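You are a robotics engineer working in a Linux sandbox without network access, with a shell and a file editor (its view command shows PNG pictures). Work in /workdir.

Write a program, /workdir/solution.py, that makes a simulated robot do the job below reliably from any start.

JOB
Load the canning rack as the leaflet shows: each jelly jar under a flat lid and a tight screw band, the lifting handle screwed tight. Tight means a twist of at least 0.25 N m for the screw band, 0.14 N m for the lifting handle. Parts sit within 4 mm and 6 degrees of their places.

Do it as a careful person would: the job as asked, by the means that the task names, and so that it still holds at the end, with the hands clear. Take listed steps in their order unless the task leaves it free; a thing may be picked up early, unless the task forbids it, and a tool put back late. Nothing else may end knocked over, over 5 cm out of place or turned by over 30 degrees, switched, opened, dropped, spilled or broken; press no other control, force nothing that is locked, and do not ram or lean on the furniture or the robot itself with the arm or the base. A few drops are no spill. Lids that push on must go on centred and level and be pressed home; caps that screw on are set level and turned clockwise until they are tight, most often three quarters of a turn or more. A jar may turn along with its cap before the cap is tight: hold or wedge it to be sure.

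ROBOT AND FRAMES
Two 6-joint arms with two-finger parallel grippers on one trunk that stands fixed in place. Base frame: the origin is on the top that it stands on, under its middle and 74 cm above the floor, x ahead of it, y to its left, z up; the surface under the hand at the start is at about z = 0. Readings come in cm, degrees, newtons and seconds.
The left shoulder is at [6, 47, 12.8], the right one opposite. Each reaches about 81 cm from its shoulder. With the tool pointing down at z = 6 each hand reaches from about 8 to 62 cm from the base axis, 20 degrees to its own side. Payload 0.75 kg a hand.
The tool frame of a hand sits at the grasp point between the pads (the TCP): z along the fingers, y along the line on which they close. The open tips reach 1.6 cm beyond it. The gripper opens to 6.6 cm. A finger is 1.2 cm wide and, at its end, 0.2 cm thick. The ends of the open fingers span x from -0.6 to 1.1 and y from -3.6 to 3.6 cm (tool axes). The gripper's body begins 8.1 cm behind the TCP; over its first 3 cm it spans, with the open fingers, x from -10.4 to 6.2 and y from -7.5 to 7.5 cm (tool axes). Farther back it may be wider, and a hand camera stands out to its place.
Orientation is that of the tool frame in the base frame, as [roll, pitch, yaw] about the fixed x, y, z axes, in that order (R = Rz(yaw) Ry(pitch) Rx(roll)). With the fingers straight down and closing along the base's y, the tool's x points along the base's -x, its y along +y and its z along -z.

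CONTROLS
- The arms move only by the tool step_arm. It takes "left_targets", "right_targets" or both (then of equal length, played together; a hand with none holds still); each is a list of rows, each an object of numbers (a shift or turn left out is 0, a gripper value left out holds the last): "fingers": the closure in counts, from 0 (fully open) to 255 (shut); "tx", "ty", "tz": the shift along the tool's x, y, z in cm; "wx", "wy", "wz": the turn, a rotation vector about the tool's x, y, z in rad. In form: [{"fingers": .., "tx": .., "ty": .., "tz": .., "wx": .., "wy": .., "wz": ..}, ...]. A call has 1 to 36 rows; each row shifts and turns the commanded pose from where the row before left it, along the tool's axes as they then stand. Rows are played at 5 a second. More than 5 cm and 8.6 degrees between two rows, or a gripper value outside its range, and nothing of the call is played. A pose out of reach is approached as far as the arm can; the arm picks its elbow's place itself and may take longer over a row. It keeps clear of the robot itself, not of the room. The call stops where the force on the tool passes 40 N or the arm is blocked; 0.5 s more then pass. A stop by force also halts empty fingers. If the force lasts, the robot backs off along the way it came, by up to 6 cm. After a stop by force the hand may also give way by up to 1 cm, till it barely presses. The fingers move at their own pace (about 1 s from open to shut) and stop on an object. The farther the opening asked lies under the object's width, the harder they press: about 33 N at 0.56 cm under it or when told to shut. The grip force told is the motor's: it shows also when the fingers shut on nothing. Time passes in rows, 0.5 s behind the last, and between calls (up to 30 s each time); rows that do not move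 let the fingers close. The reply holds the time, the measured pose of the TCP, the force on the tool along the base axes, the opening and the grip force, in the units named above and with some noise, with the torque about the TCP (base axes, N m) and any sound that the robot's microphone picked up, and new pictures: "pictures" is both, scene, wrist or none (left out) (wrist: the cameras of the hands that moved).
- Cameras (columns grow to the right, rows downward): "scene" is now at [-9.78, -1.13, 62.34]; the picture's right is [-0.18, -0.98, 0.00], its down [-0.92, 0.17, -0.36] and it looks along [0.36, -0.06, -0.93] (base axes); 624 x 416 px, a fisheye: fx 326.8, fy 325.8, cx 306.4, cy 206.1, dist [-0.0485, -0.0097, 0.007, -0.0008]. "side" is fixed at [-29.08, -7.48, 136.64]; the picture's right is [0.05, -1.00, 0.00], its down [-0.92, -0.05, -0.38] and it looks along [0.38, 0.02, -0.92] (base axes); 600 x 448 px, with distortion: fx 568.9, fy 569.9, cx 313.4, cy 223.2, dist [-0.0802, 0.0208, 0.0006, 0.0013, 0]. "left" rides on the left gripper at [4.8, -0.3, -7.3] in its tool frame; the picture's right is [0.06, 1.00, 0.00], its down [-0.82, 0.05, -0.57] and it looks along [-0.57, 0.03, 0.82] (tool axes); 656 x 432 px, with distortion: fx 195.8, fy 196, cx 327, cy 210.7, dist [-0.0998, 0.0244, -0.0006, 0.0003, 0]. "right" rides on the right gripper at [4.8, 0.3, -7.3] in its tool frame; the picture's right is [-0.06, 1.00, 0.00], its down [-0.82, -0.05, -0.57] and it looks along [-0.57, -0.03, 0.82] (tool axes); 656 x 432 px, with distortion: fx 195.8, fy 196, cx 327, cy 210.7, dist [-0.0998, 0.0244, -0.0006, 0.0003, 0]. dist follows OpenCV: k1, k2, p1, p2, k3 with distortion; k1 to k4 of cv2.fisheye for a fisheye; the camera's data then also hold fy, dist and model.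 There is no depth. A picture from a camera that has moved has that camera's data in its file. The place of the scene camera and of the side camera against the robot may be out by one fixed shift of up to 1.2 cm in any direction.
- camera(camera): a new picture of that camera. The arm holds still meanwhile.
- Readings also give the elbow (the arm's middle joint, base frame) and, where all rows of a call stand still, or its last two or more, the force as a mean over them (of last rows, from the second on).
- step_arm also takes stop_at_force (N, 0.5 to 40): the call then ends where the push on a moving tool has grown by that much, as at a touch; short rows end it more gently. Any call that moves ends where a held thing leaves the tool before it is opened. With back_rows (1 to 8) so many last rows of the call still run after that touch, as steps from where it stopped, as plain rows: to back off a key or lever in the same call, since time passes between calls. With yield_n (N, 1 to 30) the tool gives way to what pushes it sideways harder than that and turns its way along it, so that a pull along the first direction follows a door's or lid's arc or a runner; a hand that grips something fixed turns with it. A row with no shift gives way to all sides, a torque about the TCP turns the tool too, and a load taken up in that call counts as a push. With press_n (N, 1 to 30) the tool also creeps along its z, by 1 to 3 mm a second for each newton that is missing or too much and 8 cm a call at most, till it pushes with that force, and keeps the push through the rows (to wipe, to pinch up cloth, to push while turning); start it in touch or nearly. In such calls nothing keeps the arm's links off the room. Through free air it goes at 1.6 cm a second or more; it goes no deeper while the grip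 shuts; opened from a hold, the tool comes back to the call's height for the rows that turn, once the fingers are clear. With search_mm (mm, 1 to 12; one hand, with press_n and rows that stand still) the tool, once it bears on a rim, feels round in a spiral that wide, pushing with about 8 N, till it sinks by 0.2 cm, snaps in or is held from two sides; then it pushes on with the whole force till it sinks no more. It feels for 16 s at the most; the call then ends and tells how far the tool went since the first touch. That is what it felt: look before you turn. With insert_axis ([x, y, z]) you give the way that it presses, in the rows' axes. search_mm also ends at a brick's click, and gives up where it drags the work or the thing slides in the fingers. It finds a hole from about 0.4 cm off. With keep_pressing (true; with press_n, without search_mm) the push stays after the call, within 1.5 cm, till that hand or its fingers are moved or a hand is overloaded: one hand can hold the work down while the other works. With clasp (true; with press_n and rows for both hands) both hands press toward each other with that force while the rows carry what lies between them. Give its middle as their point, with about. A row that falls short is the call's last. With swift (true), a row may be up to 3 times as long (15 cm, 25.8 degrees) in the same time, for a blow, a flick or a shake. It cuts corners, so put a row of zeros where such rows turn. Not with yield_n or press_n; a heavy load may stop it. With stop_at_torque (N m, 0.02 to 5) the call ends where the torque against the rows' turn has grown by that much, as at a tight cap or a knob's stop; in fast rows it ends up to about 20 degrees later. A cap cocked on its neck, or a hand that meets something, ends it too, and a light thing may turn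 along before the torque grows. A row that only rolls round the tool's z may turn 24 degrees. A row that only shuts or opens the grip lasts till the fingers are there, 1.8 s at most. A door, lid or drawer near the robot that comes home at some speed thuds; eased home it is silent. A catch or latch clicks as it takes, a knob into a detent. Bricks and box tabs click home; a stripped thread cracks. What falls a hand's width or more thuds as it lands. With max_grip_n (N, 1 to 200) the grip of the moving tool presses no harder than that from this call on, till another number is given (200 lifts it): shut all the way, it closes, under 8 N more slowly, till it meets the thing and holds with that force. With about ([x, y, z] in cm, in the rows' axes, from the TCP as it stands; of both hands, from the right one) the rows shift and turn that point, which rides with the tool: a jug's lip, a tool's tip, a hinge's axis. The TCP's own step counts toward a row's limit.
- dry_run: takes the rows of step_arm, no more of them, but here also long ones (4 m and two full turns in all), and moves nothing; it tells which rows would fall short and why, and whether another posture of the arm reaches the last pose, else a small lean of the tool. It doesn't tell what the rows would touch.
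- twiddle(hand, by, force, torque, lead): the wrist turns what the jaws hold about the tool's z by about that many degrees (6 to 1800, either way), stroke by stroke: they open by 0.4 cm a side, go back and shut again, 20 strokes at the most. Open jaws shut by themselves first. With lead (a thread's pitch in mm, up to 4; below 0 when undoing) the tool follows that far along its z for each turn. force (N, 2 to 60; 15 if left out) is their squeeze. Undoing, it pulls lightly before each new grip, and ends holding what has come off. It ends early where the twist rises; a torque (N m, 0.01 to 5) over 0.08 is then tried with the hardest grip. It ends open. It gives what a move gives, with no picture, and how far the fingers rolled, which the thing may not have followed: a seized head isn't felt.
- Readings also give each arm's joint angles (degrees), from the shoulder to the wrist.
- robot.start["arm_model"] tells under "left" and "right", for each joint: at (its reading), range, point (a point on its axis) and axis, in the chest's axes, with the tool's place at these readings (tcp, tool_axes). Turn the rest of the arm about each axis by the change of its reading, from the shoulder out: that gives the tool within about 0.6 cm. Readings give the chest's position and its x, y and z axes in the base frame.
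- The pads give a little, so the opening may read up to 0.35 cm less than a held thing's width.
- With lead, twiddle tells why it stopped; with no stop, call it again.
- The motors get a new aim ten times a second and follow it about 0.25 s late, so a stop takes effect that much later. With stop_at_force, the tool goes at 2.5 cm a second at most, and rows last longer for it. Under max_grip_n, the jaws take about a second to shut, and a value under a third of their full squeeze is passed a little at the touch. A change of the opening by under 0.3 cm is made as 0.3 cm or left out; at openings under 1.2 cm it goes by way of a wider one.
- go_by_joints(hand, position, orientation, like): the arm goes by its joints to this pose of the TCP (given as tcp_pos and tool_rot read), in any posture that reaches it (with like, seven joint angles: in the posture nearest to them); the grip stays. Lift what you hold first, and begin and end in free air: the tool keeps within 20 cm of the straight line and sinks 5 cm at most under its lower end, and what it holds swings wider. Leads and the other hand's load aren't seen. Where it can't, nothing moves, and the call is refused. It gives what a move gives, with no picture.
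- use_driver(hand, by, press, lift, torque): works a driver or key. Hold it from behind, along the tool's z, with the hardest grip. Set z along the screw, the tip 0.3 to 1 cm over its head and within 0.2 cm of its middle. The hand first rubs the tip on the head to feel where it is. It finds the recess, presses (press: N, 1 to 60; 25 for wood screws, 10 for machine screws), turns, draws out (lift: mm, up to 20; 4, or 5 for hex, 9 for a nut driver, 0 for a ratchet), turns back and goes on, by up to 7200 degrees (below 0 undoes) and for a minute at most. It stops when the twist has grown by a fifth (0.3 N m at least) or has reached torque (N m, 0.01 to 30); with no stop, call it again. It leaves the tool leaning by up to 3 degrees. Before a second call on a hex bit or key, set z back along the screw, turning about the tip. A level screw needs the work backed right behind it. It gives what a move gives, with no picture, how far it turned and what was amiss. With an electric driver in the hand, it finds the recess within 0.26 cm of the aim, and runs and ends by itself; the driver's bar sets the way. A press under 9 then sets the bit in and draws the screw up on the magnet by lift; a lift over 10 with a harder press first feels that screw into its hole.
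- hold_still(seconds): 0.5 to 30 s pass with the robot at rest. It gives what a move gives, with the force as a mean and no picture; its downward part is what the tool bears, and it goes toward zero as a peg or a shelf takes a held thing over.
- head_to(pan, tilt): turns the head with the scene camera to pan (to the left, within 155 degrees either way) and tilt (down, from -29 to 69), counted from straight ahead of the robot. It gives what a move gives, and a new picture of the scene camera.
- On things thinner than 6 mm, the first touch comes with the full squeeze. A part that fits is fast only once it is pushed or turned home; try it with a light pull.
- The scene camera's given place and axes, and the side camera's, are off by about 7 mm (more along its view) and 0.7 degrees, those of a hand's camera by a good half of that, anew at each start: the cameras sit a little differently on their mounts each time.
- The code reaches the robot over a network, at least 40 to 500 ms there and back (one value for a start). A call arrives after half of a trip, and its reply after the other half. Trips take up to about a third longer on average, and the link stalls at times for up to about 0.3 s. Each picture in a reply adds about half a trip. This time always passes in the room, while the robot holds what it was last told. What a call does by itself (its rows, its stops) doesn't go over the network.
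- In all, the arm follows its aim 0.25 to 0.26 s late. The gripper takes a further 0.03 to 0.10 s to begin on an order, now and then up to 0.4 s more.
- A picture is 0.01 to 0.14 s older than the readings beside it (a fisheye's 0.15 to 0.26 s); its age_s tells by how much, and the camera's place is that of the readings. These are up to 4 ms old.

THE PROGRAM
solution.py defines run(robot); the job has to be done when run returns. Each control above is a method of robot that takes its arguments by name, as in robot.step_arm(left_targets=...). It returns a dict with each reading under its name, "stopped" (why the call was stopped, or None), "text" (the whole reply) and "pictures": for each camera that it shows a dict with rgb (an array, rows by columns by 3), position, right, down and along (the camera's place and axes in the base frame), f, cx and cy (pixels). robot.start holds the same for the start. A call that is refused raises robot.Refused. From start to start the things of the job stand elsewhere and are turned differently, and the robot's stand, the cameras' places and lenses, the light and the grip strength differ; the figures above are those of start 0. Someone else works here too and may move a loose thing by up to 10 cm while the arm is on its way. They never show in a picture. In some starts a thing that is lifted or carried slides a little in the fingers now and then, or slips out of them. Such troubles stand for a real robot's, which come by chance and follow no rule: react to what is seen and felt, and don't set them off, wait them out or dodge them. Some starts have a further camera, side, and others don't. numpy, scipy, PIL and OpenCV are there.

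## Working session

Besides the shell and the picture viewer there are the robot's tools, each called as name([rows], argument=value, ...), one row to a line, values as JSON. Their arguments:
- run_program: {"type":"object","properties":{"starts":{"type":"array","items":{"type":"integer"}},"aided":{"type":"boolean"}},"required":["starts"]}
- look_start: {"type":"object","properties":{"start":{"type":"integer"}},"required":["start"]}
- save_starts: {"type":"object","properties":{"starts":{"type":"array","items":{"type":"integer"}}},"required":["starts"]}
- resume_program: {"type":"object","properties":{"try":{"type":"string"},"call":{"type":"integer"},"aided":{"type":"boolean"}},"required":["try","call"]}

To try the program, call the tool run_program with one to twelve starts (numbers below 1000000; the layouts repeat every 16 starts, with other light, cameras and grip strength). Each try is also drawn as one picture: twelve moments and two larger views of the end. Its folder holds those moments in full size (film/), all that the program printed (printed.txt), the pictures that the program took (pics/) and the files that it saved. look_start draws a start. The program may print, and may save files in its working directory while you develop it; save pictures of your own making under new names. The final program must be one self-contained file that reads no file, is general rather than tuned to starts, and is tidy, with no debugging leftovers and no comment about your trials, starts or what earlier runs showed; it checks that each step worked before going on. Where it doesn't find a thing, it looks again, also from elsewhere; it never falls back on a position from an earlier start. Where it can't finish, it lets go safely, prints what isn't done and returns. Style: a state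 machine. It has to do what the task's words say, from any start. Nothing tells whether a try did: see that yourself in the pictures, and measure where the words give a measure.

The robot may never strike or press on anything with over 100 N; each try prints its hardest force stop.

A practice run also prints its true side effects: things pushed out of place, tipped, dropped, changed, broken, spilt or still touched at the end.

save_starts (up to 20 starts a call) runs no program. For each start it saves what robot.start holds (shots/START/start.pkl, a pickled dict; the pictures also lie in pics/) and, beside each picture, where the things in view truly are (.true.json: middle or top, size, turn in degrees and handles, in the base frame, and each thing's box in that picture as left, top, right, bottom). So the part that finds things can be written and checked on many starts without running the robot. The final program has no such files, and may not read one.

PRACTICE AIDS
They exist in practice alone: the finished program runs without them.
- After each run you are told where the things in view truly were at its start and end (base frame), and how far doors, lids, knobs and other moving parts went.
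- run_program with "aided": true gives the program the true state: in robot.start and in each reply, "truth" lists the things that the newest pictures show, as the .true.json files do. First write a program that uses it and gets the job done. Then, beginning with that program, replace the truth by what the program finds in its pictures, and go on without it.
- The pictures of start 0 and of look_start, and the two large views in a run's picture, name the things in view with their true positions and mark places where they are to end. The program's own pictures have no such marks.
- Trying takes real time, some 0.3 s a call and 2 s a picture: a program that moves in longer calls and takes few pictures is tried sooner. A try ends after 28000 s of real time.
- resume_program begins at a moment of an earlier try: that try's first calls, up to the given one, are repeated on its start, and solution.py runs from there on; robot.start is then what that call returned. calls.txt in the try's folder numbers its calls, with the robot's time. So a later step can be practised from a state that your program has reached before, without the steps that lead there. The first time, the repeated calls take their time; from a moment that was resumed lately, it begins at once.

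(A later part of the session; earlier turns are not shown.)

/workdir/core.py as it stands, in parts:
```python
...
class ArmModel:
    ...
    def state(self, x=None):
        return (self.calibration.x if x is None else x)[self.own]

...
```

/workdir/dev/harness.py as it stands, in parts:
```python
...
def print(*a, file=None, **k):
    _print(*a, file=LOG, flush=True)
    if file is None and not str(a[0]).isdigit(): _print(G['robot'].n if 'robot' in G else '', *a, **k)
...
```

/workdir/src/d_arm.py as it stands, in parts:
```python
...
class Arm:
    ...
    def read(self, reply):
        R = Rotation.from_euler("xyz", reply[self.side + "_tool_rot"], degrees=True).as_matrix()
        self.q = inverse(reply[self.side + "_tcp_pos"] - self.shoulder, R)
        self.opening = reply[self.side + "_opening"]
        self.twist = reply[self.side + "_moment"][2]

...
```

run_program(starts=[16,18,21,24,25,28,30,31,19,23], aided=true)

```text
start 16: the program ran to its end; ended at 950 s after 496 calls; force stops 0; side effects: none; picture: runs/021_start16/film.png
truly, at the start (base frame, cm): canning rack middle [28.8, 0.0, 1.7], turned -90.0 degrees; homemade jelly jar middle [23.5, 41.8, 3.3], turned 177.0 degrees; flat lid middle [31.1, -15.4, 1.7], turned -91.0 degrees; homemade jelly jar middle [18.1, 31.9, 3.3], turned 58.0 degrees; flat lid middle [30.9, -23.4, 1.7], turned -91.0 degrees; homemade jelly jar middle [23.1, 17.6, 3.3], turned -145.0 degrees; flat lid middle [30.7, -31.4, 1.7], turned -91.0 degrees; homemade jelly jar middle [35.4, 18.2, 3.3], turned 0.0 degrees; flat lid middle [30.5, -39.4, 1.7], turned -91.0 degrees; screw band middle [40.0, -19.7, 0.7], turned 70.0 degrees; screw band middle [0.4, -23.9, 0.7], turned -41.0 degrees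; screw band middle [16.0, -16.5, 0.7], turned -64.0 degrees; screw band middle [20.3, -47.8, 0.7], turned 54.0 degrees; lifting handle middle [12.0, 5.2, 1.5], turned -96.0 degrees; lid board middle [30.8, -27.4, 0.7], turned -91.0 degrees; leaflet middle [59.4, 3.3, 13.3], turned -84.0 degrees
truly, at the end (base frame, cm): canning rack middle [28.8, 0.0, 1.7], turned -90.0 degrees; homemade jelly jar middle [33.3, -4.6, 4.0], turned -114.0 degrees; flat lid middle [33.3, -4.6, 7.3], turned 127.0 degrees; homemade jelly jar middle [24.2, 4.7, 4.0], turned 148.0 degrees; flat lid middle [28.3, -8.9, 0.9], turned -92.0 degrees; homemade jelly jar middle [33.5, 4.6, 4.0], turned 22.0 degrees; flat lid middle [39.3, -4.5, 0.6], turned -83.0 degrees; homemade jelly jar middle [24.2, -4.7, 4.0], turned 139.0 degrees; flat lid middle [36.3, -11.4, 0.2], turned -98.0 degrees; screw band middle [17.8, -2.3, 1.2], turned 2.0 degrees; screw band middle [28.8, 0.3, 1.4], turned -134.0 degrees; screw band middle [20.0, -16.3, 0.7], turned 180.0 degrees; screw band middle [22.1, -44.9, 0.7], turned 76.0 degrees; lifting handle middle [11.3, 5.2, 1.5], turned 173.0 degrees; lid board middle [30.8, -27.4, 0.7], turned -91.0 degrees
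 keep {'jar': 4, 'lid': 1, 'band': 0}
226       ! 226 stopped in row 3 (right hand): the held thing left the tool; the commanded pose is now the measured one {}
226 fetch: the right hand was stopped: stopped in row 3 (right hand): the held thing left the tool; the commanded pose is now the measured one
273 DROP lid [27.63 -8.6   0.  ]
302 DROP lid [39.1  -3.64  0.  ]
331 DROP lid [35.49 -8.35  0.  ]
361 DROP band [ 17.24 -15.23   4.03]
390 DROP band [21.87  0.33  0.  ]
421 DROP band [28.62  0.14  0.  ]
455 DROP band [ 21.39 -49.05   3.8 ]
472 look_closer: the handle cannot be gripped where it is
478 look_closer: the handle cannot be gripped where it is
484 look_closer: the handle cannot be gripped where it is
490 look_closer: the handle cannot be gripped where it is
496 look_closer: the handle cannot be gripped where it is
496 STOP_AT

start 18: the program ran to its end; ended at 890 s after 467 calls; force stops 0; side effects: none; picture: runs/021_start18/film.png
truly, at the start (base frame, cm): canning rack middle [31.6, -8.4, 1.7], turned -91.0 degrees; homemade jelly jar middle [24.5, 7.2, 3.3], turned -114.0 degrees; flat lid middle [30.0, -25.9, 1.7], turned -90.0 degrees; homemade jelly jar middle [4.0, 9.4, 3.3], turned -108.0 degrees; flat lid middle [30.1, -33.9, 1.7], turned -90.0 degrees; homemade jelly jar middle [23.4, 24.1, 3.3], turned -113.0 degrees; flat lid middle [30.1, -41.9, 1.7], turned -90.0 degrees; homemade jelly jar middle [10.3, 32.6, 3.3], turned 177.0 degrees; flat lid middle [30.1, -49.9, 1.7], turned -90.0 degrees; screw band middle [20.8, -24.3, 0.7], turned -79.0 degrees; screw band middle [3.3, -13.5, 0.7], turned -18.0 degrees; screw band middle [38.3, -57.9, 0.7], turned 81.0 degrees; screw band middle [21.6, -39.3, 0.7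], turned -5.0 degrees; lifting handle middle [43.3, 17.4, 1.5], turned 82.0 degrees; lid board middle [30.1, -37.9, 0.7], turned -90.0 degrees; leaflet middle [59.1, -22.4, 13.3], turned -95.0 degrees
truly, at the end (base frame, cm): canning rack middle [31.6, -8.4, 1.7], turned -91.0 degrees; homemade jelly jar middle [33.6, 13.1, 2.8], turned 53.0 degrees; flat lid middle [32.8, -7.8, 2.5], turned 179.0 degrees; homemade jelly jar middle [27.1, -3.9, 4.0], turned 68.0 degrees; flat lid middle [36.5, -4.0, 0.9], turned -63.0 degrees; homemade jelly jar middle [24.1, 23.3, 3.3], turned -98.0 degrees; flat lid middle [31.5, -16.9, 0.9], turned -158.0 degrees; homemade jelly jar middle [9.4, -6.3, 2.7], turned -143.0 degrees; flat lid middle [45.1, -6.2, 0.2], turned 158.0 degrees; screw band middle [18.8, -25.0, 0.7], turned -101.0 degrees; screw band middle [-2.9, -11.4, 0.7], turned 59.0 degrees; screw band middle [35.4, -61.3, 0.7], turned -54.0 degrees; screw band middle [23.3, -15.3, 2.4], turned -9.0 degrees; lifting handle middle [35.8, -10.2, 3.3], turned -81.0 degrees; leaflet middle [59.1, -22.4, 13.3], turned -95.0 degrees; lid board middle [30.1, -37.9, 0.7], turned -90.0 degrees
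 keep {'jar': 1, 'lid': 0, 'band': 0}
82       ! 82 None {'heard': 'thud'}
83 DROP jar [21.73  8.16  6.58]
114       ! 114 None {'heard': 'thud'}
115 DROP jar [23.39 24.33  7.32]
146 DROP jar [24.44 -0.48  0.  ]
178 DROP lid [29.7  -8.39  0.  ]
210 DROP lid [34.59 -7.27  0.  ]
239 DROP lid [ 32.35 -14.3    0.  ]
267 DROP lid [39.49 -4.99  0.  ]
301 DROP band [ 21.   -21.78   4.32]
331       ! 331 None {'heard': 'thud'}
332 DROP band [  1.75 -12.23   3.62]
356       ! 356 None {'heard': 'thud'}
357 DROP band [ 26.16 -19.54   0.  ]
387       ! 387 None {'heard': 'thud'}
388 DROP band [ 36.66 -57.96   3.99]
453       ! 453 None {'heard': 'thud'}
454 DROP handle [ 41.73 -11.73   0.  ]
467 END calls 467 time 889.9 troubles 0

start 21: the program ran to its end; ended at 700 s after 437 calls; force stops 1, the hardest at 40 N; side effects: jel band1 is still touched; jel band2 is still touched; picture: runs/021_start21/film.png
truly, at the start (base frame, cm): canning rack middle [26.2, 10.5, 1.7], turned 95.0 degrees; homemade jelly jar middle [-1.4, 22.3, 3.3], turned 111.0 degrees; flat lid middle [26.0, -7.1, 1.7], turned -90.0 degrees; homemade jelly jar middle [13.9, 29.5, 3.3], turned 13.0 degrees; flat lid middle [25.9, -15.1, 1.7], turned -90.0 degrees; homemade jelly jar middle [19.4, 46.4, 3.3], turned -68.0 degrees; flat lid middle [25.8, -23.1, 1.7], turned -90.0 degrees; homemade jelly jar middle [29.2, 30.1, 3.3], turned -105.0 degrees; flat lid middle [25.8, -31.1, 1.7], turned -90.0 degrees; screw band middle [7.6, -9.5, 0.7], turned 103.0 degrees; screw band middle [45.8, -14.7, 0.7], turned -177.0 degrees; screw band middle [7.7, -31.8, 0.7], turned -153.0 degrees; screw band middle [17.1, -34.4, 0.7], turned -86.0 degrees; lifting handle middle [26.6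, 50.7, 1.5], turned 71.0 degrees; leaflet middle [53.3, 13.2, 13.3], turned -81.0 degrees; lid board middle [25.9, -19.1, 0.7], turned -90.0 degrees
truly, at the end (base frame, cm): canning rack middle [26.2, 10.5, 1.7], turned 95.0 degrees; homemade jelly jar middle [30.4, 15.4, 4.0], turned -90.0 degrees; flat lid middle [24.0, 10.3, 2.6], turned -140.0 degrees; homemade jelly jar middle [21.2, 14.5, 4.0], turned 180.0 degrees; flat lid middle [22.4, -12.1, 0.6], turned -28.0 degrees; homemade jelly jar middle [31.1, 6.4, 4.0], turned 12.0 degrees; flat lid middle [26.0, -23.1, 1.7], turned -133.0 degrees; homemade jelly jar middle [22.1, 5.4, 4.0], turned 28.0 degrees; flat lid middle [21.9, -31.8, 0.5], turned -47.0 degrees; screw band middle [0.4, -12.0, 0.7], turned 104.0 degrees; screw band middle [7.8, -31.9, 2.3], turned -28.0 degrees; screw band middle [7.7, -31.8, 0.7], turned -153.0 degrees; screw band middle [17.0, -34.4, 0.7], turned -86.0 degrees; lifting handle middle [26.6, 50.7, 1.5], turned 71.0 degrees; lid board middle [25.9, -19.1, 0.7], turned -90.0 degrees; leaflet middle [53.3, 13.2, 13.3], turned -81.0 degrees
 keep {'jar': 4, 'lid': 0, 'band': 0}
206 fetch: the fingers did not get the lid
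232 fetch: the hand does not get over the lid
265 DROP lid [27.39  6.2   0.  ]
298 DROP lid [ 24.02 -11.92   4.5 ]
326       ! 326 None {'heard': 'thud'}
327 DROP lid [ 26.41 -22.88   5.12]
355       ! 355 None {'heard': 'thud'}
356 DROP lid [ 23.38 -30.18   5.09]
388 deliver: the right hand finds no clear way
408 fetch: the hand does not get over the band
425       ! 425 stopped in row 2 (right hand): the force on the tool passed its limit at 40 N (the readings are from after the stop); the commanded pose is now the measured one {}
425 fetch: the right hand was stopped: stopped in row 2 (right hand): the force on the tool passed its limit at 40 N (the readings are from after the stop); the commanded pose is now the measured one
437       ! 437 None {'right hand out of reach, approached as far as the arm can': "row 1 (row 1: the arm would meet the robot's body; short by 0.5 cm and 0.0 degrees)"}
437 fetch: the right hand was stopped: out of reach
437 STOP_AT

start 24: the program ran to its end; ended at 398 s after 253 calls; force stops 0; side effects: none; picture: runs/021_start24/film.png
truly, at the start (base frame, cm): canning rack middle [28.8, 10.0, 1.7], turned -90.0 degrees; homemade jelly jar middle [40.0, 37.1, 3.3], turned 69.0 degrees; flat lid middle [28.3, -6.1, 1.7], turned -83.0 degrees; homemade jelly jar middle [29.9, 39.0, 3.3], turned 82.0 degrees; flat lid middle [29.4, -14.0, 1.7], turned -83.0 degrees; homemade jelly jar middle [30.2, 28.2, 3.3], turned -153.0 degrees; flat lid middle [30.4, -21.9, 1.7], turned -83.0 degrees; homemade jelly jar middle [20.0, 52.3, 3.3], turned -74.0 degrees; flat lid middle [31.4, -29.9, 1.7], turned -83.0 degrees; screw band middle [13.6, 20.5, 0.7], turned -161.0 degrees; screw band middle [42.5, -29.9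, 0.7], turned 91.0 degrees; screw band middle [33.6, -39.8, 0.7], turned 156.0 degrees; screw band middle [14.0, -21.7, 0.7], turned -56.0 degrees; lifting handle middle [36.8, 50.3, 1.5], turned -109.0 degrees; lid board middle [29.9, -18.0, 0.7], turned -83.0 degrees; leaflet middle [56.5, 8.8, 13.3], turned -91.0 degrees
truly, at the end (base frame, cm): canning rack middle [28.8, 10.0, 1.7], turned -90.0 degrees; homemade jelly jar middle [24.2, 5.3, 4.0], turned 154.0 degrees; flat lid middle [31.4, -5.8, 1.0], turned -80.0 degrees; homemade jelly jar middle [24.1, 14.6, 4.0], turned 115.0 degrees; flat lid middle [29.6, -14.6, 1.7], turned -80.0 degrees; homemade jelly jar middle [33.4, 14.6, 4.0], turned 0.0 degrees; flat lid middle [30.4, -21.9, 1.7], turned -83.0 degrees; homemade jelly jar middle [33.4, 5.3, 4.0], turned -16.0 degrees; flat lid middle [31.4, -29.8, 1.7], turned -83.0 degrees; screw band middle [13.6, 20.5, 0.7], turned -161.0 degrees; screw band middle [42.5, -29.9, 0.7], turned 91.0 degrees; screw band middle [33.6, -39.8, 0.7], turned 156.0 degrees; screw band middle [14.0, -21.7, 0.7], turned -56.0 degrees; lifting handle middle [36.8, 50.3, 1.5], turned -109.0 degrees; lid board middle [29.9, -17.9, 0.7], turned -83.0 degrees; leaflet middle [56.5, 8.8, 13.3], turned -91.0 degrees
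 keep {'jar': 4, 'lid': 0, 'band': 0}
137       ! 137 None {'left hand out of reach, approached as far as the arm can': "row 1 (row 1: the arm would meet the robot's body; short by 0.4 cm and 1.0 degrees)"}
137 fetch: the left hand was stopped: out of reach
195       ! 195 stopped in row 3 (right hand): the held thing left the tool; the commanded pose is now the measured one {}
195 fetch: the right hand was stopped: stopped in row 3 (right hand): the held thing left the tool; the commanded pose is now the measured one
217 fetch: the fingers did not get the lid
235 fetch: the fingers did not get the lid
236       ! 236 stopped in row 1 (right hand): the held thing left the tool; the commanded pose is now the measured one {}
236 recover: the left hand was stopped: stopped in row 1 (right hand): the held thing left the tool; the commanded pose is now the measured one
253 fetch: the fingers did not get the lid
253 STOP_AT

start 25: the program ran to its end; ended at 439 s after 279 calls; force stops 0; side effects: none; picture: runs/021_start25/film.png
truly, at the start (base frame, cm): canning rack middle [27.4, 10.6, 1.7], turned -87.0 degrees; homemade jelly jar middle [35.8, 29.4, 3.3], turned -27.0 degrees; flat lid middle [35.8, -8.4, 1.7], turned -69.0 degrees; homemade jelly jar middle [23.9, 42.8, 3.3], turned 51.0 degrees; flat lid middle [38.6, -15.9, 1.7], turned -69.0 degrees; homemade jelly jar middle [19.9, 56.4, 3.3], turned 96.0 degrees; flat lid middle [41.5, -23.4, 1.7], turned -69.0 degrees; homemade jelly jar middle [19.0, 31.8, 3.3], turned 58.0 degrees; flat lid middle [44.3, -30.8, 1.7], turned -69.0 degrees; screw band middle [14.3, -7.3, 0.7], turned 55.0 degrees; screw band middle [22.9, -32.3, 0.7], turned -48.0 degrees; screw band middle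 [24.8, -18.3, 0.7], turned -78.0 degrees; screw band middle [11.8, -22.1, 0.7], turned 41.0 degrees; lifting handle middle [43.5, 41.6, 1.5], turned -130.0 degrees; lid board middle [40.0, -19.6, 0.7], turned -69.0 degrees; leaflet middle [62.6, 9.3, 13.3], turned -81.0 degrees
truly, at the end (base frame, cm): canning rack middle [27.5, 10.7, 1.7], turned -87.0 degrees; homemade jelly jar middle [23.2, 5.8, 4.0], turned 104.0 degrees; flat lid middle [35.8, -8.4, 1.7], turned -69.0 degrees; homemade jelly jar middle [22.7, 15.0, 4.0], turned 106.0 degrees; flat lid middle [38.6, -15.9, 1.7], turned -69.0 degrees; homemade jelly jar middle [32.4, 6.3, 4.0], turned 110.0 degrees; flat lid middle [42.2, -24.1, 1.7], turned -65.0 degrees; homemade jelly jar middle [31.9, 15.5, 4.0], turned -138.0 degrees; flat lid middle [44.3, -30.8, 1.7], turned -69.0 degrees; screw band middle [14.3, -7.3, 0.7], turned 55.0 degrees; screw band middle [22.9, -32.3, 0.7], turned -48.0 degrees; screw band middle [24.8, -18.3, 0.7], turned -78.0 degrees; screw band middle [11.8, -22.1, 0.7], turned 41.0 degrees; lifting handle middle [43.5, 41.6, 1.5], turned -130.0 degrees; lid board middle [40.0, -19.6, 0.7], turned -69.0 degrees; leaflet middle [62.6, 9.3, 13.3], turned -81.0 degrees
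 keep {'jar': 4, 'lid': 0, 'band': 0}
183 fetch: the fingers did not get the lid
205 fetch: the fingers did not get the lid
224 fetch: the fingers did not get the lid
242 fetch: the fingers did not get the lid
259 fetch: the fingers did not get the lid
279 fetch: the fingers did not get the lid
279 STOP_AT

start 28: the program ran to its end; ended at 882 s after 513 calls; force stops 0; side effects: none; picture: runs/021_start28/film.png
truly, at the start (base frame, cm): canning rack middle [25.9, -8.9, 1.7], turned -93.0 degrees; homemade jelly jar middle [24.2, 8.0, 3.3], turned -163.0 degrees; flat lid middle [23.1, -28.5, 1.7], turned -93.0 degrees; homemade jelly jar middle [-0.3, 23.2, 3.3], turned -145.0 degrees; flat lid middle [22.7, -36.5, 1.7], turned -93.0 degrees; homemade jelly jar middle [41.4, 29.9, 3.3], turned -175.0 degrees; flat lid middle [22.4, -44.5, 1.7], turned -93.0 degrees; homemade jelly jar middle [38.1, 15.5, 3.3], turned -118.0 degrees; flat lid middle [22.0, -52.5, 1.7], turned -93.0 degrees; screw band middle [15.3, 7.0, 0.7], turned 95.0 degrees; screw band middle [6.5, -29.3, 0.7], turned -167.0 degrees; screw band middle [7.4, -10.4, 0.7], turned -7.0 degrees; screw band middle [39.3, -31.4, 0.7], turned 66.0 degrees; lifting handle middle [25.2, 20.6, 1.5], turned 154.0 degrees; leaflet middle [56.7, -6.8, 13.3], turned -84.0 degrees; lid board middle [22.6, -40.5, 0.7], turned -93.0 degrees
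truly, at the end (base frame, cm): 
 keep {'jar': 2, 'lid': 0, 'band': 0}
144       ! 144 None {'heard': 'thud'}
145 DROP jar [38.22 15.27  7.12]
175       ! 175 None {'heard': 'thud'}
176 DROP jar [43.85 30.25  7.01]
199       ! 199 stopped in row 3 (right hand): the held thing left the tool; the commanded pose is now the measured one {}
199 fetch: the right hand was stopped: stopped in row 3 (right hand): the held thing left the tool; the commanded pose is now the measured one
223 DROP lid [33.51 -8.05  0.  ]
251 DROP lid [32.86 -2.28  0.  ]
280 DROP lid [ 29.6  -13.61   0.  ]
309 DROP lid [ 22.43 -10.9    0.  ]
338 DROP band [29.95  2.3   0.  ]
370 DROP band [25.51 -4.8   0.  ]
402 DROP band [18.37 -7.41  0.  ]
432 DROP band [  7.4  -30.25   4.02]
498       ! 498 None {'heard': 'thud'}
499 DROP handle [24.52  2.07  0.  ]
513 END calls 513 time 882.2 troubles 1

start 30: the program ran to its end; ended at 939 s after 505 calls; force stops 0; side effects: none; picture: runs/021_start30/film.png
truly, at the start (base frame, cm): canning rack middle [30.3, 0.5, 1.7], turned -88.0 degrees; homemade jelly jar middle [33.2, 16.7, 3.3], turned 7.0 degrees; flat lid middle [41.1, -15.1, 1.7], turned -83.0 degrees; homemade jelly jar middle [25.2, 41.9, 3.3], turned 30.0 degrees; flat lid middle [42.0, -23.0, 1.7], turned -83.0 degrees; homemade jelly jar middle [39.0, 31.9, 3.3], turned 69.0 degrees; flat lid middle [43.0, -30.9, 1.7], turned -83.0 degrees; homemade jelly jar middle [24.9, 27.1, 3.3], turned -144.0 degrees; flat lid middle [43.9, -38.9, 1.7], turned -83.0 degrees; screw band middle [15.3, 2.5, 0.7], turned 95.0 degrees; screw band middle [28.0, -50.4, 0.7], turned -178.0 degrees; screw band middle [19.5, -46.1, 0.7], turned 178.0 degrees; screw band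 middle [22.4, -19.8, 0.7], turned -92.0 degrees; lifting handle middle [3.1, 19.9, 1.5], turned -42.0 degrees; lid board middle [42.5, -27.0, 0.7], turned -83.0 degrees; leaflet middle [61.5, 3.6, 13.3], turned -95.0 degrees
truly, at the end (base frame, cm): canning rack middle [30.3, 0.5, 1.7], turned -88.0 degrees; homemade jelly jar middle [25.9, -4.3, 4.0], turned 151.0 degrees; flat lid middle [44.0, -10.4, 0.5], turned -76.0 degrees; homemade jelly jar middle [35.0, -4.0, 4.0], turned 115.0 degrees; flat lid middle [43.5, -26.7, 0.7], turned -10.0 degrees; homemade jelly jar middle [34.9, 5.2, 4.0], turned 143.0 degrees; flat lid middle [15.5, -9.3, 0.2], turned -18.0 degrees; homemade jelly jar middle [25.6, 4.9, 4.0], turned 2.0 degrees; flat lid middle [41.7, -36.1, 1.1], turned -10.0 degrees; screw band middle [29.2, 2.8, 3.5], turned 58.0 degrees; screw band middle [42.8, -6.9, 1.0], turned -101.0 degrees; screw band middle [27.4, -52.8, 0.7], turned 145.0 degrees; screw band middle [20.6, -23.2, 0.7], turned -3.0 degrees; lifting handle middle [37.7, 26.5, 1.5], turned 31.0 degrees; lid board middle [42.5, -27.0, 0.7], turned -83.0 degrees; leaflet middle [61.5, 3.6, 13.3], turned -95.0 degrees
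 keep {'jar': 4, 'lid': 0, 'band': 0}
208 DROP lid [36.14 -7.52  0.  ]
237 DROP lid [ 42.42 -24.39   5.23]
266 DROP lid [22.02 -5.24  0.  ]
294       ! 294 None {'heard': 'thud'}
295 DROP lid [ 41.75 -36.41   5.2 ]
325 DROP band [28.09  1.58  0.  ]
356 DROP band [ 22.69 -19.97   4.  ]
386 DROP band [34.64 -2.49  0.  ]
417 DROP band [ 22.79 -48.8    3.94]
491       ! 491 None {'heard': 'thud'}
492 DROP handle [28.03 31.99 12.69]
505 END calls 505 time 938.3 troubles 0

start 31: the program ran to its end; ended at 1130 s after 572 calls; force stops 0; side effects: none; picture: runs/021_start31/film.png
truly, at the start (base frame, cm): canning rack middle [28.8, 5.0, 1.7], turned -90.0 degrees; homemade jelly jar middle [10.7, 1.9, 3.3], turned -19.0 degrees; flat lid middle [30.8, -12.7, 1.7], turned -91.0 degrees; homemade jelly jar middle [38.7, 22.2, 3.3], turned -56.0 degrees; flat lid middle [30.6, -20.7, 1.7], turned -91.0 degrees; homemade jelly jar middle [19.4, 21.1, 3.3], turned 4.0 degrees; flat lid middle [30.5, -28.7, 1.7], turned -91.0 degrees; homemade jelly jar middle [14.5, 30.0, 3.3], turned 67.0 degrees; flat lid middle [30.3, -36.7, 1.7], turned -91.0 degrees; screw band middle [6.9, -16.5, 0.7], turned 104.0 degrees; screw band middle [39.8, -11.9, 0.7], turned -132.0 degrees; screw band middle [9.6, -28.3, 0.7], turned 100.0 degrees; screw band middle [21.3, -38.8, 0.7], turned 32.0 degrees; lifting handle middle [34.5, 34.1, 1.5], turned 125.0 degrees; leaflet middle [57.3, 5.7, 13.3], turned -96.0 degrees; lid board middle [30.6, -24.7, 0.7], turned -91.0 degrees
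truly, at the end (base frame, cm): canning rack middle [28.8, 5.0, 1.7], turned -90.0 degrees; homemade jelly jar middle [33.3, 9.5, 4.0], turned 119.0 degrees; flat lid middle [33.8, -16.0, 0.7], turned -116.0 degrees; homemade jelly jar middle [43.3, 29.4, 2.8], turned -15.0 degrees; flat lid middle [27.2, -23.0, 0.6], turned -26.0 degrees; homemade jelly jar middle [24.2, 9.7, 4.0], turned 108.0 degrees; flat lid middle [30.2, 4.7, 2.6], turned 87.0 degrees; homemade jelly jar middle [23.3, 28.4, 2.7], turned 131.0 degrees; flat lid middle [34.0, -35.4, 0.6], turned -15.0 degrees; screw band middle [24.6, -4.2, 2.3], turned 116.0 degrees; screw band middle [33.4, -12.3, 1.7], turned 115.0 degrees; screw band middle [8.9, -22.8, 0.7], turned 27.0 degrees; screw band middle [25.2, -38.6, 1.0], turned 143.0 degrees; lifting handle middle [27.3, 29.4, 1.5], turned -151.0 degrees; lid board middle [30.6, -24.7, 0.7], turned -91.0 degrees; leaflet middle [57.3, 5.7, 13.3], turned -96.0 degrees
 keep {'jar': 2, 'lid': 0, 'band': 0}
107       ! 107 None {'heard': 'thud'}
108 DROP jar [38.08 22.27  6.7 ]
140 DROP jar [35.28 11.7   0.  ]
169 DROP lid [27.66  2.76  0.  ]
199 DROP lid [ 33.5  -14.09   4.77]
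222       ! 222 stopped in row 3 (right hand): the held thing left the tool; the commanded pose is now the measured one {}
222 fetch: the right hand was stopped: stopped in row 3 (right hand): the held thing left the tool; the commanded pose is now the measured one
244       ! 244 None {'heard': 'thud'}
245 DROP lid [ 28.31 -22.62   5.11]
274       ! 274 stopped in row 2 (right hand): the held thing left the tool; the commanded pose is now the measured one {}
274 deliver: the right hand was stopped: stopped in row 2 (right hand): the held thing left the tool; the commanded pose is now the measured one
295 DROP lid [ 33.77 -35.22   5.24]
330 DROP band [36.35 -9.62  3.67]
362 DROP band [25.79 -5.49  0.  ]
393 DROP band [  7.35 -25.41   4.24]
422       ! 422 None {'heard': 'thud'}
423 DROP band [ 20.93 -38.21   4.34]
495       ! 495 stopped in row 5 (left hand): the held thing left the tool; the commanded pose is now the measured one {}
495 deliver: the left hand was stopped: stopped in row 5 (left hand): the held thing left the tool; the commanded pose is now the measured one
558       ! 558 None {'heard': 'thud'}
559 DROP handle [29.41 40.19 12.47]
572 END calls 572 time 1129.3 troubles 3

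start 19: the program ran to its end; ended at 861 s after 534 calls; force stops 0; side effects: none; picture: runs/021_start19/film.png
truly, at the start (base frame, cm): canning rack middle [30.6, 1.9, 1.7], turned -78.0 degrees; homemade jelly jar middle [12.2, 15.8, 3.3], turned 10.0 degrees; flat lid middle [28.2, -15.5, 1.7], turned -88.0 degrees; homemade jelly jar middle [19.4, 37.9, 3.3], turned 17.0 degrees; flat lid middle [28.5, -23.5, 1.7], turned -88.0 degrees; homemade jelly jar middle [21.7, 20.5, 3.3], turned -50.0 degrees; flat lid middle [28.7, -31.5, 1.7], turned -88.0 degrees; homemade jelly jar middle [39.1, 28.8, 3.3], turned 115.0 degrees; flat lid middle [28.9, -39.5, 1.7], turned -88.0 degrees; screw band middle [10.6, -0.9, 0.7], turned -11.0 degrees; screw band middle [43.1, -30.9, 0.7], turned -29.0 degrees; screw band middle [16.8, -33.7, 0.7], turned -102.0 degrees; screw band middle [17.7, -18.0, 0.7], turned 162.0 degrees; lifting handle middle [14.2, 30.5, 1.5], turned 174.0 degrees; leaflet middle [60.9, 4.0, 13.3], turned -99.0 degrees; lid board middle [28.6, -27.5, 0.7], turned -88.0 degrees
truly, at the end (base frame, cm): 
 keep {'jar': 4, 'lid': 1, 'band': 0}
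209       ! 209 stopped in row 8 (right hand): the held thing left the tool; the commanded pose is now the measured one {}
209 put_in_rack: the right hand was stopped: stopped in row 8 (right hand): the held thing left the tool; the commanded pose is now the measured one
251       ! 251 stopped in row 3 (right hand): the held thing left the tool; the commanded pose is now the measured one {}
251 fetch: the right hand was stopped: stopped in row 3 (right hand): the held thing left the tool; the commanded pose is now the measured one
272       ! 272 None {'heard': 'thud'}
273 DROP lid [30.92 -8.16  0.  ]
297       ! 297 stopped in row 3 (right hand): the held thing left the tool; the commanded pose is now the measured one {}
297 fetch: the right hand was stopped: stopped in row 3 (right hand): the held thing left the tool; the commanded pose is now the measured one
319       ! 319 None {'heard': 'thud'}
320 DROP lid [18.29  0.6   0.  ]
353 DROP band [30.04  2.31  0.  ]
383       ! 383 None {'heard': 'thud'}
384 DROP band [ 42.71 -30.61   3.76]
413       ! 413 None {'heard': 'thud'}
414 DROP band [ 21.11 -18.31   3.98]
444 DROP band [25.04 -2.33  0.  ]
520       ! 520 None {'heard': 'thud'}
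521 DROP handle [18.73  6.7   0.  ]
534 END calls 534 time 860.9 troubles 3

start 23: the program ran to its end; ended at 765 s after 401 calls; force stops 0; side effects: none; picture: runs/021_start23/film.png
truly, at the start (base frame, cm): canning rack middle [28.8, 0.0, 1.7], turned -90.0 degrees; homemade jelly jar middle [23.5, 18.5, 3.3], turned 86.0 degrees; flat lid middle [30.6, -19.2, 1.7], turned -89.0 degrees; homemade jelly jar middle [29.0, 42.3, 3.3], turned -153.0 degrees; flat lid middle [30.8, -27.2, 1.7], turned -89.0 degrees; homemade jelly jar middle [39.4, 18.2, 3.3], turned -94.0 degrees; flat lid middle [30.9, -35.2, 1.7], turned -89.0 degrees; homemade jelly jar middle [51.4, 23.7, 3.3], turned -120.0 degrees; flat lid middle [31.0, -43.2, 1.7], turned -89.0 degrees; screw band middle [21.3, -17.6, 0.7], turned -85.0 degrees; screw band middle [19.2, -25.8, 0.7], turned 82.0 degrees; screw band middle [6.0, -28.0, 0.7], turned 103.0 degrees; screw band middle [4.6, -11.8, 0.7], turned 123.0 degrees; lifting handle middle [30.5, 26.0, 1.5], turned 164.0 degrees; lid board middle [30.8, -31.2, 0.7], turned -89.0 degrees; leaflet middle [58.8, -10.9, 13.3], turned -80.0 degrees
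truly, at the end (base frame, cm): 
 keep {'jar': 1, 'lid': 0, 'band': 0}
75       ! 75 None {'heard': 'thud'}
76 DROP jar [17.48 -0.13  0.  ]
109 DROP jar [28.63 -0.58  0.  ]
142 DROP jar [32.9   5.29  0.  ]
173 DROP lid [38.76 -3.11  0.  ]
204 DROP lid [ 34.38 -17.41   5.36]
234 DROP lid [32.78 -4.62  0.  ]
262 DROP lid [26.57 -6.95  0.  ]
293 DROP band [ 18.68 -18.61   3.87]
323 DROP band [  6.23 -12.3    3.73]
354 DROP band [ 20.1  -26.84   4.07]
384 DROP band [  7.19 -27.95   4.22]
401 END calls 401 time 764.4 troubles 0
```

```bash
cd /workdir; for s in 25 24 16; do echo == $s; grep -B4 -h "did not get the lid\|fetch: the right hand was stopped: stopped in row 3" runs/021_start$s/verbose.txt | cut -c1-170 | head -24; done
```

```text
== 25
    178 spot [ 41.72 -23.49   1.5 ] -> lid [ 41.63 -23.48   1.5 ] 1.00 err [ 0.13 -0.08  0.03] tilt 0.0/0.0
    179 settle right [ 41.85 -23.34   3.88] from [-0.23 -0.06  0.  ] to [-0.05  0.05 -0.07] tilt 0.2 calls 1
    181 creep left -0.05 [ 41.85 -23.34   3.15] miss [-0.08  0.01 -0.05] F [2.  1.1 5.7] calls 2
    183 grip right 0.0 26.0 moved [0.01 0.01 0.04] M [ 0.24 -0.22  0.  ]
fetch: the fingers did not get the lid
--
    195 spot [36.07 -8.46  1.5 ] -> lid [36.04 -8.45  1.5 ] 0.96 err [ 0.24 -0.05  0.03] tilt 0.0/0.0
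    201 settle right [35.88 -8.24  3.89] from [-0.23 -0.1   0.  ] to [0.06 0.07 0.2 ] tilt 0.4 calls 6
    203 creep left 0.02 [35.88 -8.24  3.15] miss [-0.03 -0.07  0.02] F [ 6.2  8.2 -4.2] calls 2
    205 grip right 0.0 0.1 moved [0.01 0.06 0.08] M [0.15 0.03 0.03]
fetch: the fingers did not get the lid
--
    217 spot [36.05 -8.48  1.5 ] -> lid [36.02 -8.45  1.5 ] 0.97 err [ 0.22 -0.05  0.03] tilt 0.0/0.0
    220 settle right [36.19 -8.24  4.19] from [0.02 0.14 0.  ] to [-0.04 -0.05 -0.41] tilt 0.2 calls 3
    222 creep left 0.04 [36.19 -8.24  3.15] miss [-0.06 -0.05  0.04] F [-0.7  0.   3.7] calls 2
    224 grip right 0.0 0.1 moved [-0.04  0.09  0.04] M [ 0.13 -0.22 -0.01]
fetch: the fingers did not get the lid
--
    236 spot [ 38.87 -15.98   1.5 ] -> lid [ 38.83 -15.95   1.5 ] 1.00 err [ 0.23 -0.05  0.02] tilt 0.0/0.0
    238 settle right [ 39.09 -16.03   4.31] from [-0.07  0.3   0.  ] to [ 0.04 -0.09 -0.24] tilt 0.4 calls 2
    240 creep left -0.01 [ 39.09 -16.03   3.15] miss [ 0.05 -0.04 -0.01] F [2.2 2.9 5.2] calls 2
    242 grip right 0.0 25.5 moved [0.03 0.22 0.11] M [ 0.08 -0.17  0.01]
fetch: the fingers did not get the lid
--
== 24
    190 settle right [ 29.06 -14.1    4.1 ] from [-0.19 -0.01  0.  ] to [-0.08 -0.03 -0.14] tilt 0.3 calls 1
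    192 creep left -0.01 [ 29.06 -14.1    3.15] miss [ 0.05  0.02 -0.01] F [1.4 2.3 4.8] calls 2
    194 grip right 4.84 9.8 moved [-0.01  0.    0.01] M [ 0.08 -0.05  0.01]
      ! 195 stopped in row 3 (right hand): the held thing left the tool; the commanded pose is now the measured one {}
fetch: the right hand was stopped: stopped in row 3 (right hand): the held thing left the tool; the commanded pose is now the measured one
--
    213 spot [28.02 -6.31  1.5 ] -> lid [28.03 -6.31  1.5 ] 0.97 err [-0.27 -0.21  0.03] tilt 0.0/0.0
    213 settle left [28.11 -5.7   4.  ] from [ 0.06  0.01 -0.  ] to [ 0.06  0.01 -0.  ] tilt 0.2 calls 0
    215 creep left 0.03 [28.09 -5.86  3.09] miss [0.01 0.09 0.02] F [-0.9  3.7  3.3] calls 2
    217 grip left 0.0 0.1 moved [ 0.11 -0.18  0.02] M [ 0.26  0.05 -0.04]
fetch: the fingers did not get the lid
--
    229 spot [28.   -6.37  1.5 ] -> lid [27.97 -6.34  1.5 ] 0.99 err [-0.33 -0.24  0.03] tilt 0.0/0.0 BIG
    231 settle right [27.98 -6.61  4.28] from [-0.11  0.23  0.  ] to [ 0.01  0.02 -0.18] tilt 0.6 calls 2
    233 creep left 0.04 [27.98 -6.61  3.15] miss [-0.01 -0.02  0.04] F [0.9 3.7 5.2] calls 2
    235 grip right 4.42 0.0 moved [-0.01  0.08 -0.  ] M [ 0.3  -0.2  -0.03]
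fetch: the fingers did not get the lid
--
    248 spot [ 29.87 -22.28   1.5 ] -> lid [ 29.86 -22.27   1.5 ] 0.99 err [-0.54 -0.37  0.03] tilt 0.0/0.0 BIG
    249 settle right [ 30.13 -22.27   4.36] from [-0.02  0.16  0.  ] to [-0.09 -0.07 -0.14] tilt 0.7 calls 1
    251 creep left 0.07 [ 30.13 -22.27   3.15] miss [-0.01  0.01  0.07] F [1.7 1.4 6. ] calls 2
    253 grip right 0.0 0.0 moved [0.02 0.08 0.05] M [ 0.19 -0.31  0.01]
fetch: the fingers did not get the lid
== 16
    220 settle right [ 31.28 -15.05   4.44] from [-0.07 -0.05  0.  ] to [-0.07 -0.05  0.  ] tilt 0.4 calls 0
    223 creep left 0.04 [ 31.28 -15.05   3.15] miss [-0.01  0.01  0.04] F [2.4 1.8 5.2] calls 3
    225 grip right 4.83 9.9 moved [-0.02  0.    0.01] M [-0.3   0.13  0.05]
      ! 226 stopped in row 3 (right hand): the held thing left the tool; the commanded pose is now the measured one {}
fetch: the right hand was stopped: stopped in row 3 (right hand): the held thing left the tool; the commanded pose is now the measured one
```

```bash
cd /workdir; cat dev/tr.py; echo; grep -h -A1 "creep left.* 3\.1[0-9]\]" runs/020_*/printed.txt | grep -v "^--" | cut -c1-140 | head -24
```

```text
# tr.py run from to side: modelled tool poses call by call
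exec(open('/workdir/dev/show.py').read())
d,a,b,side=sys.argv[1],int(sys.argv[2]),int(sys.argv[3]),sys.argv[4]
L=readlog('/workdir/runs/'+d); st=L[0][2]; cal=Calibration(); sh=np.array(st['chest position'])+st['arm_model'][side]['point'][1]
m=ArmModel(cal,int(side=='right'),sh,np.zeros(3),np.eye(3)); cmd=None
for name,k,o,n in L:
    if name in('view','placed'): cal.x=k['x']; continue
    if not o or side+'_tcp_pos' not in o: continue
    R=Rotation.from_euler('xyz',o[side+'_tool_rot'],degrees=True).as_matrix(); p=np.array(o[side+'_tcp_pos'])-sh
    rows=k.get(side+'_targets',[])
    if cmd is None or o.get('stopped') or any('out of reach' in x for x in o): cmd=(p,R)
    else:
        for r in rows: cmd=(cmd[0]+cmd[1]@[r.get(x,0) for x in('tx','ty','tz')],cmd[1]@from_vector([r.get(x,0) for x in('wx','wy','wz')]))
    if a<=n<=b:
        q=inverse(p,R); P,RR=m.tool(q); print(n,'t%.1f'%o['time'],len(rows),'fing' if rows and 'fingers' in rows[0] else '    ',P,'lean %.1f'%(lean(-RR[:,2])/DEG),'q6 %.0f'%(q[5]/DEG),'aim-q',(inverse(*cmd)-q)/DEG,'F',np.array(o[side+'_force']).round(0),'open',o[side+'_opening'])

    218 creep left 0.04 [26.17 -6.56  3.15] miss [0.04 0.21 0.04] F [-1.8  4.2  2.1] calls 1
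    219 grip left 4.84 9.5 moved [-0.03  0.01 -0.34] M [0.29 0.25 0.03]
    246 creep left -0.03 [ 26.23 -14.71   3.15] miss [ 0.    0.01 -0.03] F [0.8 2.7 6. ] calls 2
    247 grip right 4.85 9.0 moved [-0.11 -0.03 -0.17] M [-0.28  0.26 -0.05]
    275 creep left -0.02 [ 26.31 -22.71   3.15] miss [-0.05  0.01 -0.02] F [1.4 1.2 5.9] calls 3
    276 grip right 4.85 10.1 moved [-0.08 -0.01 -0.06] M [ 0.31 -0.2  -0.03]
    330 creep left -0.06 [ 26.4  -30.75   3.15] miss [ 0.01 -0.02 -0.06] F [2.3 0.1 5.9] calls 2
    331 grip right 4.85 9.6 moved [-0.05 -0.04 -0.05] M [-0.02  0.06 -0.04]
    172 creep left -0.05 [ 29.58 -24.53   3.15] miss [ 0.03  0.04 -0.05] F [1.2 1.7 6.1] calls 2
    173 grip right 4.83 10.2 moved [ 0.03 -0.09 -0.11] M [ 0.14 -0.15 -0.02]
    203 creep left -0.03 [30.25 -8.51  3.15] miss [-0.03 -0.09 -0.03] F [0.5 2.7 5.8] calls 3
    204 grip right 4.83 10.2 moved [-0.08  0.01 -0.12] M [-0.24  0.03 -0.02]
    252 creep left 0.01 [ 29.94 -16.54   3.15] miss [0.08 0.05 0.01] F [3.3 2.3 5.4] calls 2
    253 grip right 4.86 9.7 moved [-0.12 -0.04 -0.23] M [-0.27  0.35 -0.02]
    312 creep left -0.07 [ 29.23 -32.61   3.15] miss [-0.06 -0.01 -0.07] F [1.4 2.2 6.6] calls 2
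    313 grip right 4.86 10.2 moved [-0.07 -0.06 -0.14] M [ 0.14 -0.31 -0.02]
    188 creep left -0.09 [ 31.39 -27.52   3.15] miss [-0.06  0.05 -0.09] F [1.4 0.6 5.2] calls 3
    189 grip right 4.85 9.5 moved [-0.02 -0.02 -0.04] M [-0.19 -0.02  0.02]
    216 creep left 0.01 [ 31.45 -35.59   3.15] miss [-0.07  0.08  0.01] F [0.6 0.7 5.3] calls 2
    217 grip right 4.83 9.3 moved [-0.04 -0.05 -0.19] M [ 0.08  0.   -0.03]
    247 creep left 0.11 [ 31.51 -43.68   3.15] miss [0.03 0.08 0.11] F [0.5 0.7 5.5] calls 2
    248 grip right 4.83 9.5 moved [ 0.03 -0.01 -0.13] M [ 0.08 -0.34 -0.06]
    264 creep left -0.10 [ 31.29 -19.5    3.15] miss [ 0.02 -0.01 -0.1 ] F [1.3 2.1 4.9] calls 2
    265 grip right 4.83 9.6 moved [-0.07 -0.07 -0.19] M [-0.33  0.19  0.06]
```

```bash
cd /workdir
cat > dev/lidd.py <<'EOF'
import re,glob,os,sys,numpy as np
num=lambda s:[float(x) for x in re.findall(r'-?\d+\.?\d*',s)]
rows=[]
for d in sorted(glob.glob('/workdir/runs/'+sys.argv[1])):
    f=d+'/verbose.txt' if os.path.exists(d+'/verbose.txt') else d+'/printed.txt'; L=open(f).read().split('\n'); state=''; rest=None
    for i,l in enumerate(L):
        if re.match(r'\d+ t=',l): state=l.split()[2:]
        if '-> lid' in l and 'spot' in l: rest=num(l.split('-> lid')[1])[2]
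        if 'grip' in l.split()[1:2] and state and state[0]=='fetch' and state[2]=='lid':
            c=num(L[i-1].split('creep left')[1]); g=num(l.split('grip')[1]); z=c[3]+c[6]+g[4]-rest
            bad=any('did not get' in x or ('left the tool' in x and 'row 3' in x) for x in L[i+1:i+3])
            nxt=next((j for j in range(i+1,min(i+14,len(L))) if 'creep left' in L[j]),None)
            s=num(L[nxt].split('creep left')[1]) if nxt and not bad and not any('fetch' in x for x in L[i+1:nxt]) else None
            ins=next((L[j].split('err')[1] for j in range(nxt,min(nxt+6,len(L))) if 'measure lid' in L[j] and 'err' in L[j]),'') if s else ''
            rows.append((round(z,2),rest,'BAD' if bad else 'ok',d[-8:],l.split()[2],'' if not s else 'set left %.2f at z %.2f miss %s'%(s[0],s[3]+s[6],s[4:6]),ins))
for r in sorted(rows): print(*r)
EOF
python3 dev/lidd.py '02[01]_*' | cut -c1-130
```

```text
1.35 1.5 ok start101 left set left 0.38 at z 8.73 miss [-0.0, -0.02]  [-0.14  0.27  0.02] tilt 0.0/0.0
1.36 1.5 ok start103 right set left 0.30 at z 8.66 miss [0.05, 0.08]  [ 0.63 -0.56  0.02] tilt 0.0/0.0 BIG
1.42 1.5 ok start114 right set left 0.21 at z 8.63 miss [0.02, -0.08]  [-0.07 -0.06  0.02] tilt 0.0/0.0
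1.43 0.0 ok start102 left set left 0.22 at z 8.64 miss [0.03, -0.07]  [-0.68  0.01  0.02] tilt 0.0/0.0 BIG
1.43 1.5 ok start102 right set left 0.11 at z 1.44 miss [-0.02, 0.04] 
1.43 1.5 ok start110 right set left 0.24 at z 8.67 miss [0.13, 0.04]  [-0.03 -0.05  0.02] tilt 0.0/0.0
1.44 0.0 ok start101 left set left 0.23 at z 8.67 miss [0.12, -0.14]  [0.01 0.36 0.02] tilt 0.0/0.0
1.44 0.0 ok start101 left set left 0.26 at z 8.70 miss [-0.0, -0.04]  [-0.02  0.33  0.02] tilt 0.0/0.0
1.44 0.0 ok start102 left set left 0.08 at z 8.52 miss [0.01, 0.02]  [-0.63 -0.06  0.02] tilt 0.0/0.0 BIG
1.44 1.5 ok start102 right set left 0.15 at z 1.50 miss [0.07, 0.16] 
1.45 1.5 ok start101 right set left 0.17 at z 8.62 miss [0.04, 0.11]  [0.01 0.18 0.02] tilt 0.0/0.0
1.47 1.5 ok _start16 right  
1.47 1.5 ok start103 right set left 0.25 at z 8.73 miss [0.08, 0.12]  [ 0.67 -0.49  0.02] tilt 0.0/0.0 BIG
1.47 1.5 ok start110 right set left 0.04 at z 8.50 miss [0.04, -0.05]  [ 0.1  -0.11  0.02] tilt 0.0/0.0
1.49 0.0 ok start112 left set left 0.21 at z 8.70 miss [0.01, -0.12]  [-0.16  0.14  0.02] tilt 0.0/0.0
1.49 1.5 ok start102 right set left 0.13 at z 8.62 miss [0.03, 0.02]  [-0.68 -0.1   0.02] tilt 0.0/0.0 BIG
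1.5 1.5 ok start102 right set left 0.12 at z 1.52 miss [-0.05, 0.02] 
1.51 1.5 ok start108 right set left 0.19 at z 8.69 miss [0.0, 0.06]  [-0.13  0.13  0.02] tilt 0.0/0.0
1.52 1.5 ok start103 right set left 0.17 at z 8.69 miss [-0.01, 0.06]  [ 0.65 -0.43  0.02] tilt 0.0/0.0 BIG
1.52 1.5 ok start107 right set left 0.22 at z 8.74 miss [-0.0, 0.03]  [ 0.15 -0.03  0.02] tilt 0.0/0.0
1.52 1.5 ok start110 right set left 0.20 at z 8.72 miss [0.03, 0.03]  [ 0.04 -0.2   0.02] tilt 0.0/0.0
1.52 1.5 ok start114 right  
1.52 1.5 ok start115 right set left 0.21 at z 8.73 miss [-0.04, -0.05]  [ 0.08  0.11 -0.08] tilt 0.0/3.0
1.53 1.5 ok start109 right set left 0.20 at z 8.73 miss [0.07, 0.04]  [-0.41  0.49  0.02] tilt 0.0/0.0 BIG
1.53 1.5 ok start112 right set left 0.15 at z 8.68 miss [0.11, 0.04]  [-0.1   0.04  0.02] tilt 0.0/0.0
1.54 0.0 ok start102 left set left 0.15 at z 8.69 miss [0.01, -0.04]  [-0.61  0.03  0.02] tilt 0.0/0.0 BIG
1.54 1.5 ok _start16 right  
1.54 1.5 ok _start21 right  
1.54 1.5 ok _start31 right  
1.54 1.5 ok start101 right set left 0.07 at z 1.50 miss [0.22, 0.15] 
1.54 1.5 ok start112 right set left 0.18 at z 8.72 miss [0.09, 0.0]  [-0.1   0.17  0.02] tilt 0.0/0.0
1.55 1.5 ok _start19 right  
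1.55 1.5 ok start108 right set left 0.14 at z 8.70 miss [-0.02, -0.02]  [-0.15  0.11  0.02] tilt 0.0/0.0
1.56 1.5 ok _start21 right  
1.57 1.5 ok _start16 right set left 0.12 at z 8.72 miss [-0.05, 0.03]  [-0.14  0.11  0.02] tilt 0.0/0.0
1.57 1.5 ok start101 right set left 0.05 at z 1.52 miss [0.0, 0.01] 
1.57 1.5 ok start107 right set left 0.18 at z 8.75 miss [0.04, -0.0]  [0.17 0.02 0.02] tilt 0.0/0.0
1.58 1.5 ok _start31 right  
1.58 1.5 ok start107 right set left 0.13 at z 8.71 miss [0.04, -0.08]  [ 0.11 -0.    0.02] tilt 0.0/0.0
1.58 1.5 ok start108 right set left 0.11 at z 8.69 miss [0.08, 0.08]  [-0.16  0.19  0.02] tilt 0.0/0.0
1.59 1.5 ok _start28 right  
1.59 1.5 ok _start30 right  
1.59 1.5 ok _start31 right  
1.59 1.5 ok start109 right set left 0.15 at z 8.74 miss [0.03, 0.03]  [-0.48  0.3   0.02] tilt 0.0/0.0 BIG
1.59 1.5 ok start109 right set left 0.17 at z 8.76 miss [0.06, 0.09]  [-0.46  0.4   0.02] tilt 0.0/0.0 BIG
1.6 1.5 ok _start23 right  
1.6 1.5 ok _start28 right  
1.6 1.5 ok _start30 right  
1.6 1.5 ok start109 right set left 0.14 at z 8.74 miss [0.06, 0.08]  [-0.33  0.3   0.02] tilt 0.0/0.0 BIG
1.6 1.5 ok start110 right set left 0.03 at z 1.53 miss [0.05, -0.05] 
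1.61 1.5 ok _start18 right  
1.61 1.5 ok _start28 right  
1.62 1.5 ok _start19 right  
1.62 1.5 ok _start19 right  
1.62 1.5 ok _start21 right  
1.62 1.5 ok _start23 right  
1.62 1.5 ok _start28 right  
1.62 1.5 ok _start30 right  
1.63 1.5 BAD _start24 left  
1.63 1.5 ok _start19 right set left 0.12 at z 8.75 miss [0.05, -0.03]  [-0.03  0.11  0.02] tilt 0.0/0.0
1.63 1.5 ok start103 right  
1.63 1.5 ok start112 right set left 0.06 at z 8.69 miss [0.05, 0.02]  [-0.08  0.08  0.02] tilt 0.0/0.0
1.64 1.5 BAD _start25 right  
1.64 1.5 ok _start23 right  
1.64 1.5 ok start107 right set left 0.10 at z 8.74 miss [0.02, 0.17]  [ 0.06 -0.02  0.02] tilt 0.0/0.0
1.64 1.5 ok start108 right set left 0.10 at z 8.74 miss [0.02, 0.05]  [-0.18  0.08  0.02] tilt 0.0/0.0
1.65 1.5 BAD _start24 right  
1.65 1.5 ok _start16 right  
1.65 1.5 ok start112 right set left 0.09 at z 1.64 miss [0.02, -0.02] 
1.66 0.0 ok start110 left set left 0.09 at z 8.75 miss [0.05, 0.01]  [ 0.24 -0.29  0.02] tilt 0.0/0.0
1.66 1.5 ok _start23 right  
1.66 1.5 ok _start30 right  
1.67 1.5 ok _start18 right  
1.67 1.5 ok _start31 right  
1.69 1.5 BAD _start24 right  
1.7 1.5 BAD _start16 right  
1.7 1.5 ok _start18 right  
1.71 1.5 BAD _start19 right  
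1.71 1.5 BAD _start28 right  
1.71 1.5 ok _start21 left  
1.72 1.5 BAD _start31 right  
1.72 1.5 ok _start18 right  
1.73 1.5 BAD _start25 right  
1.75 1.5 BAD _start19 right  
1.75 1.5 BAD _start25 right  
1.75 1.5 BAD _start25 right  
1.76 1.5 BAD _start25 right  
1.77 1.5 BAD _start24 right  
1.77 1.5 ok _start31 right  
1.82 1.5 BAD _start25 right  
1.9 1.5 BAD _start21 left  
```

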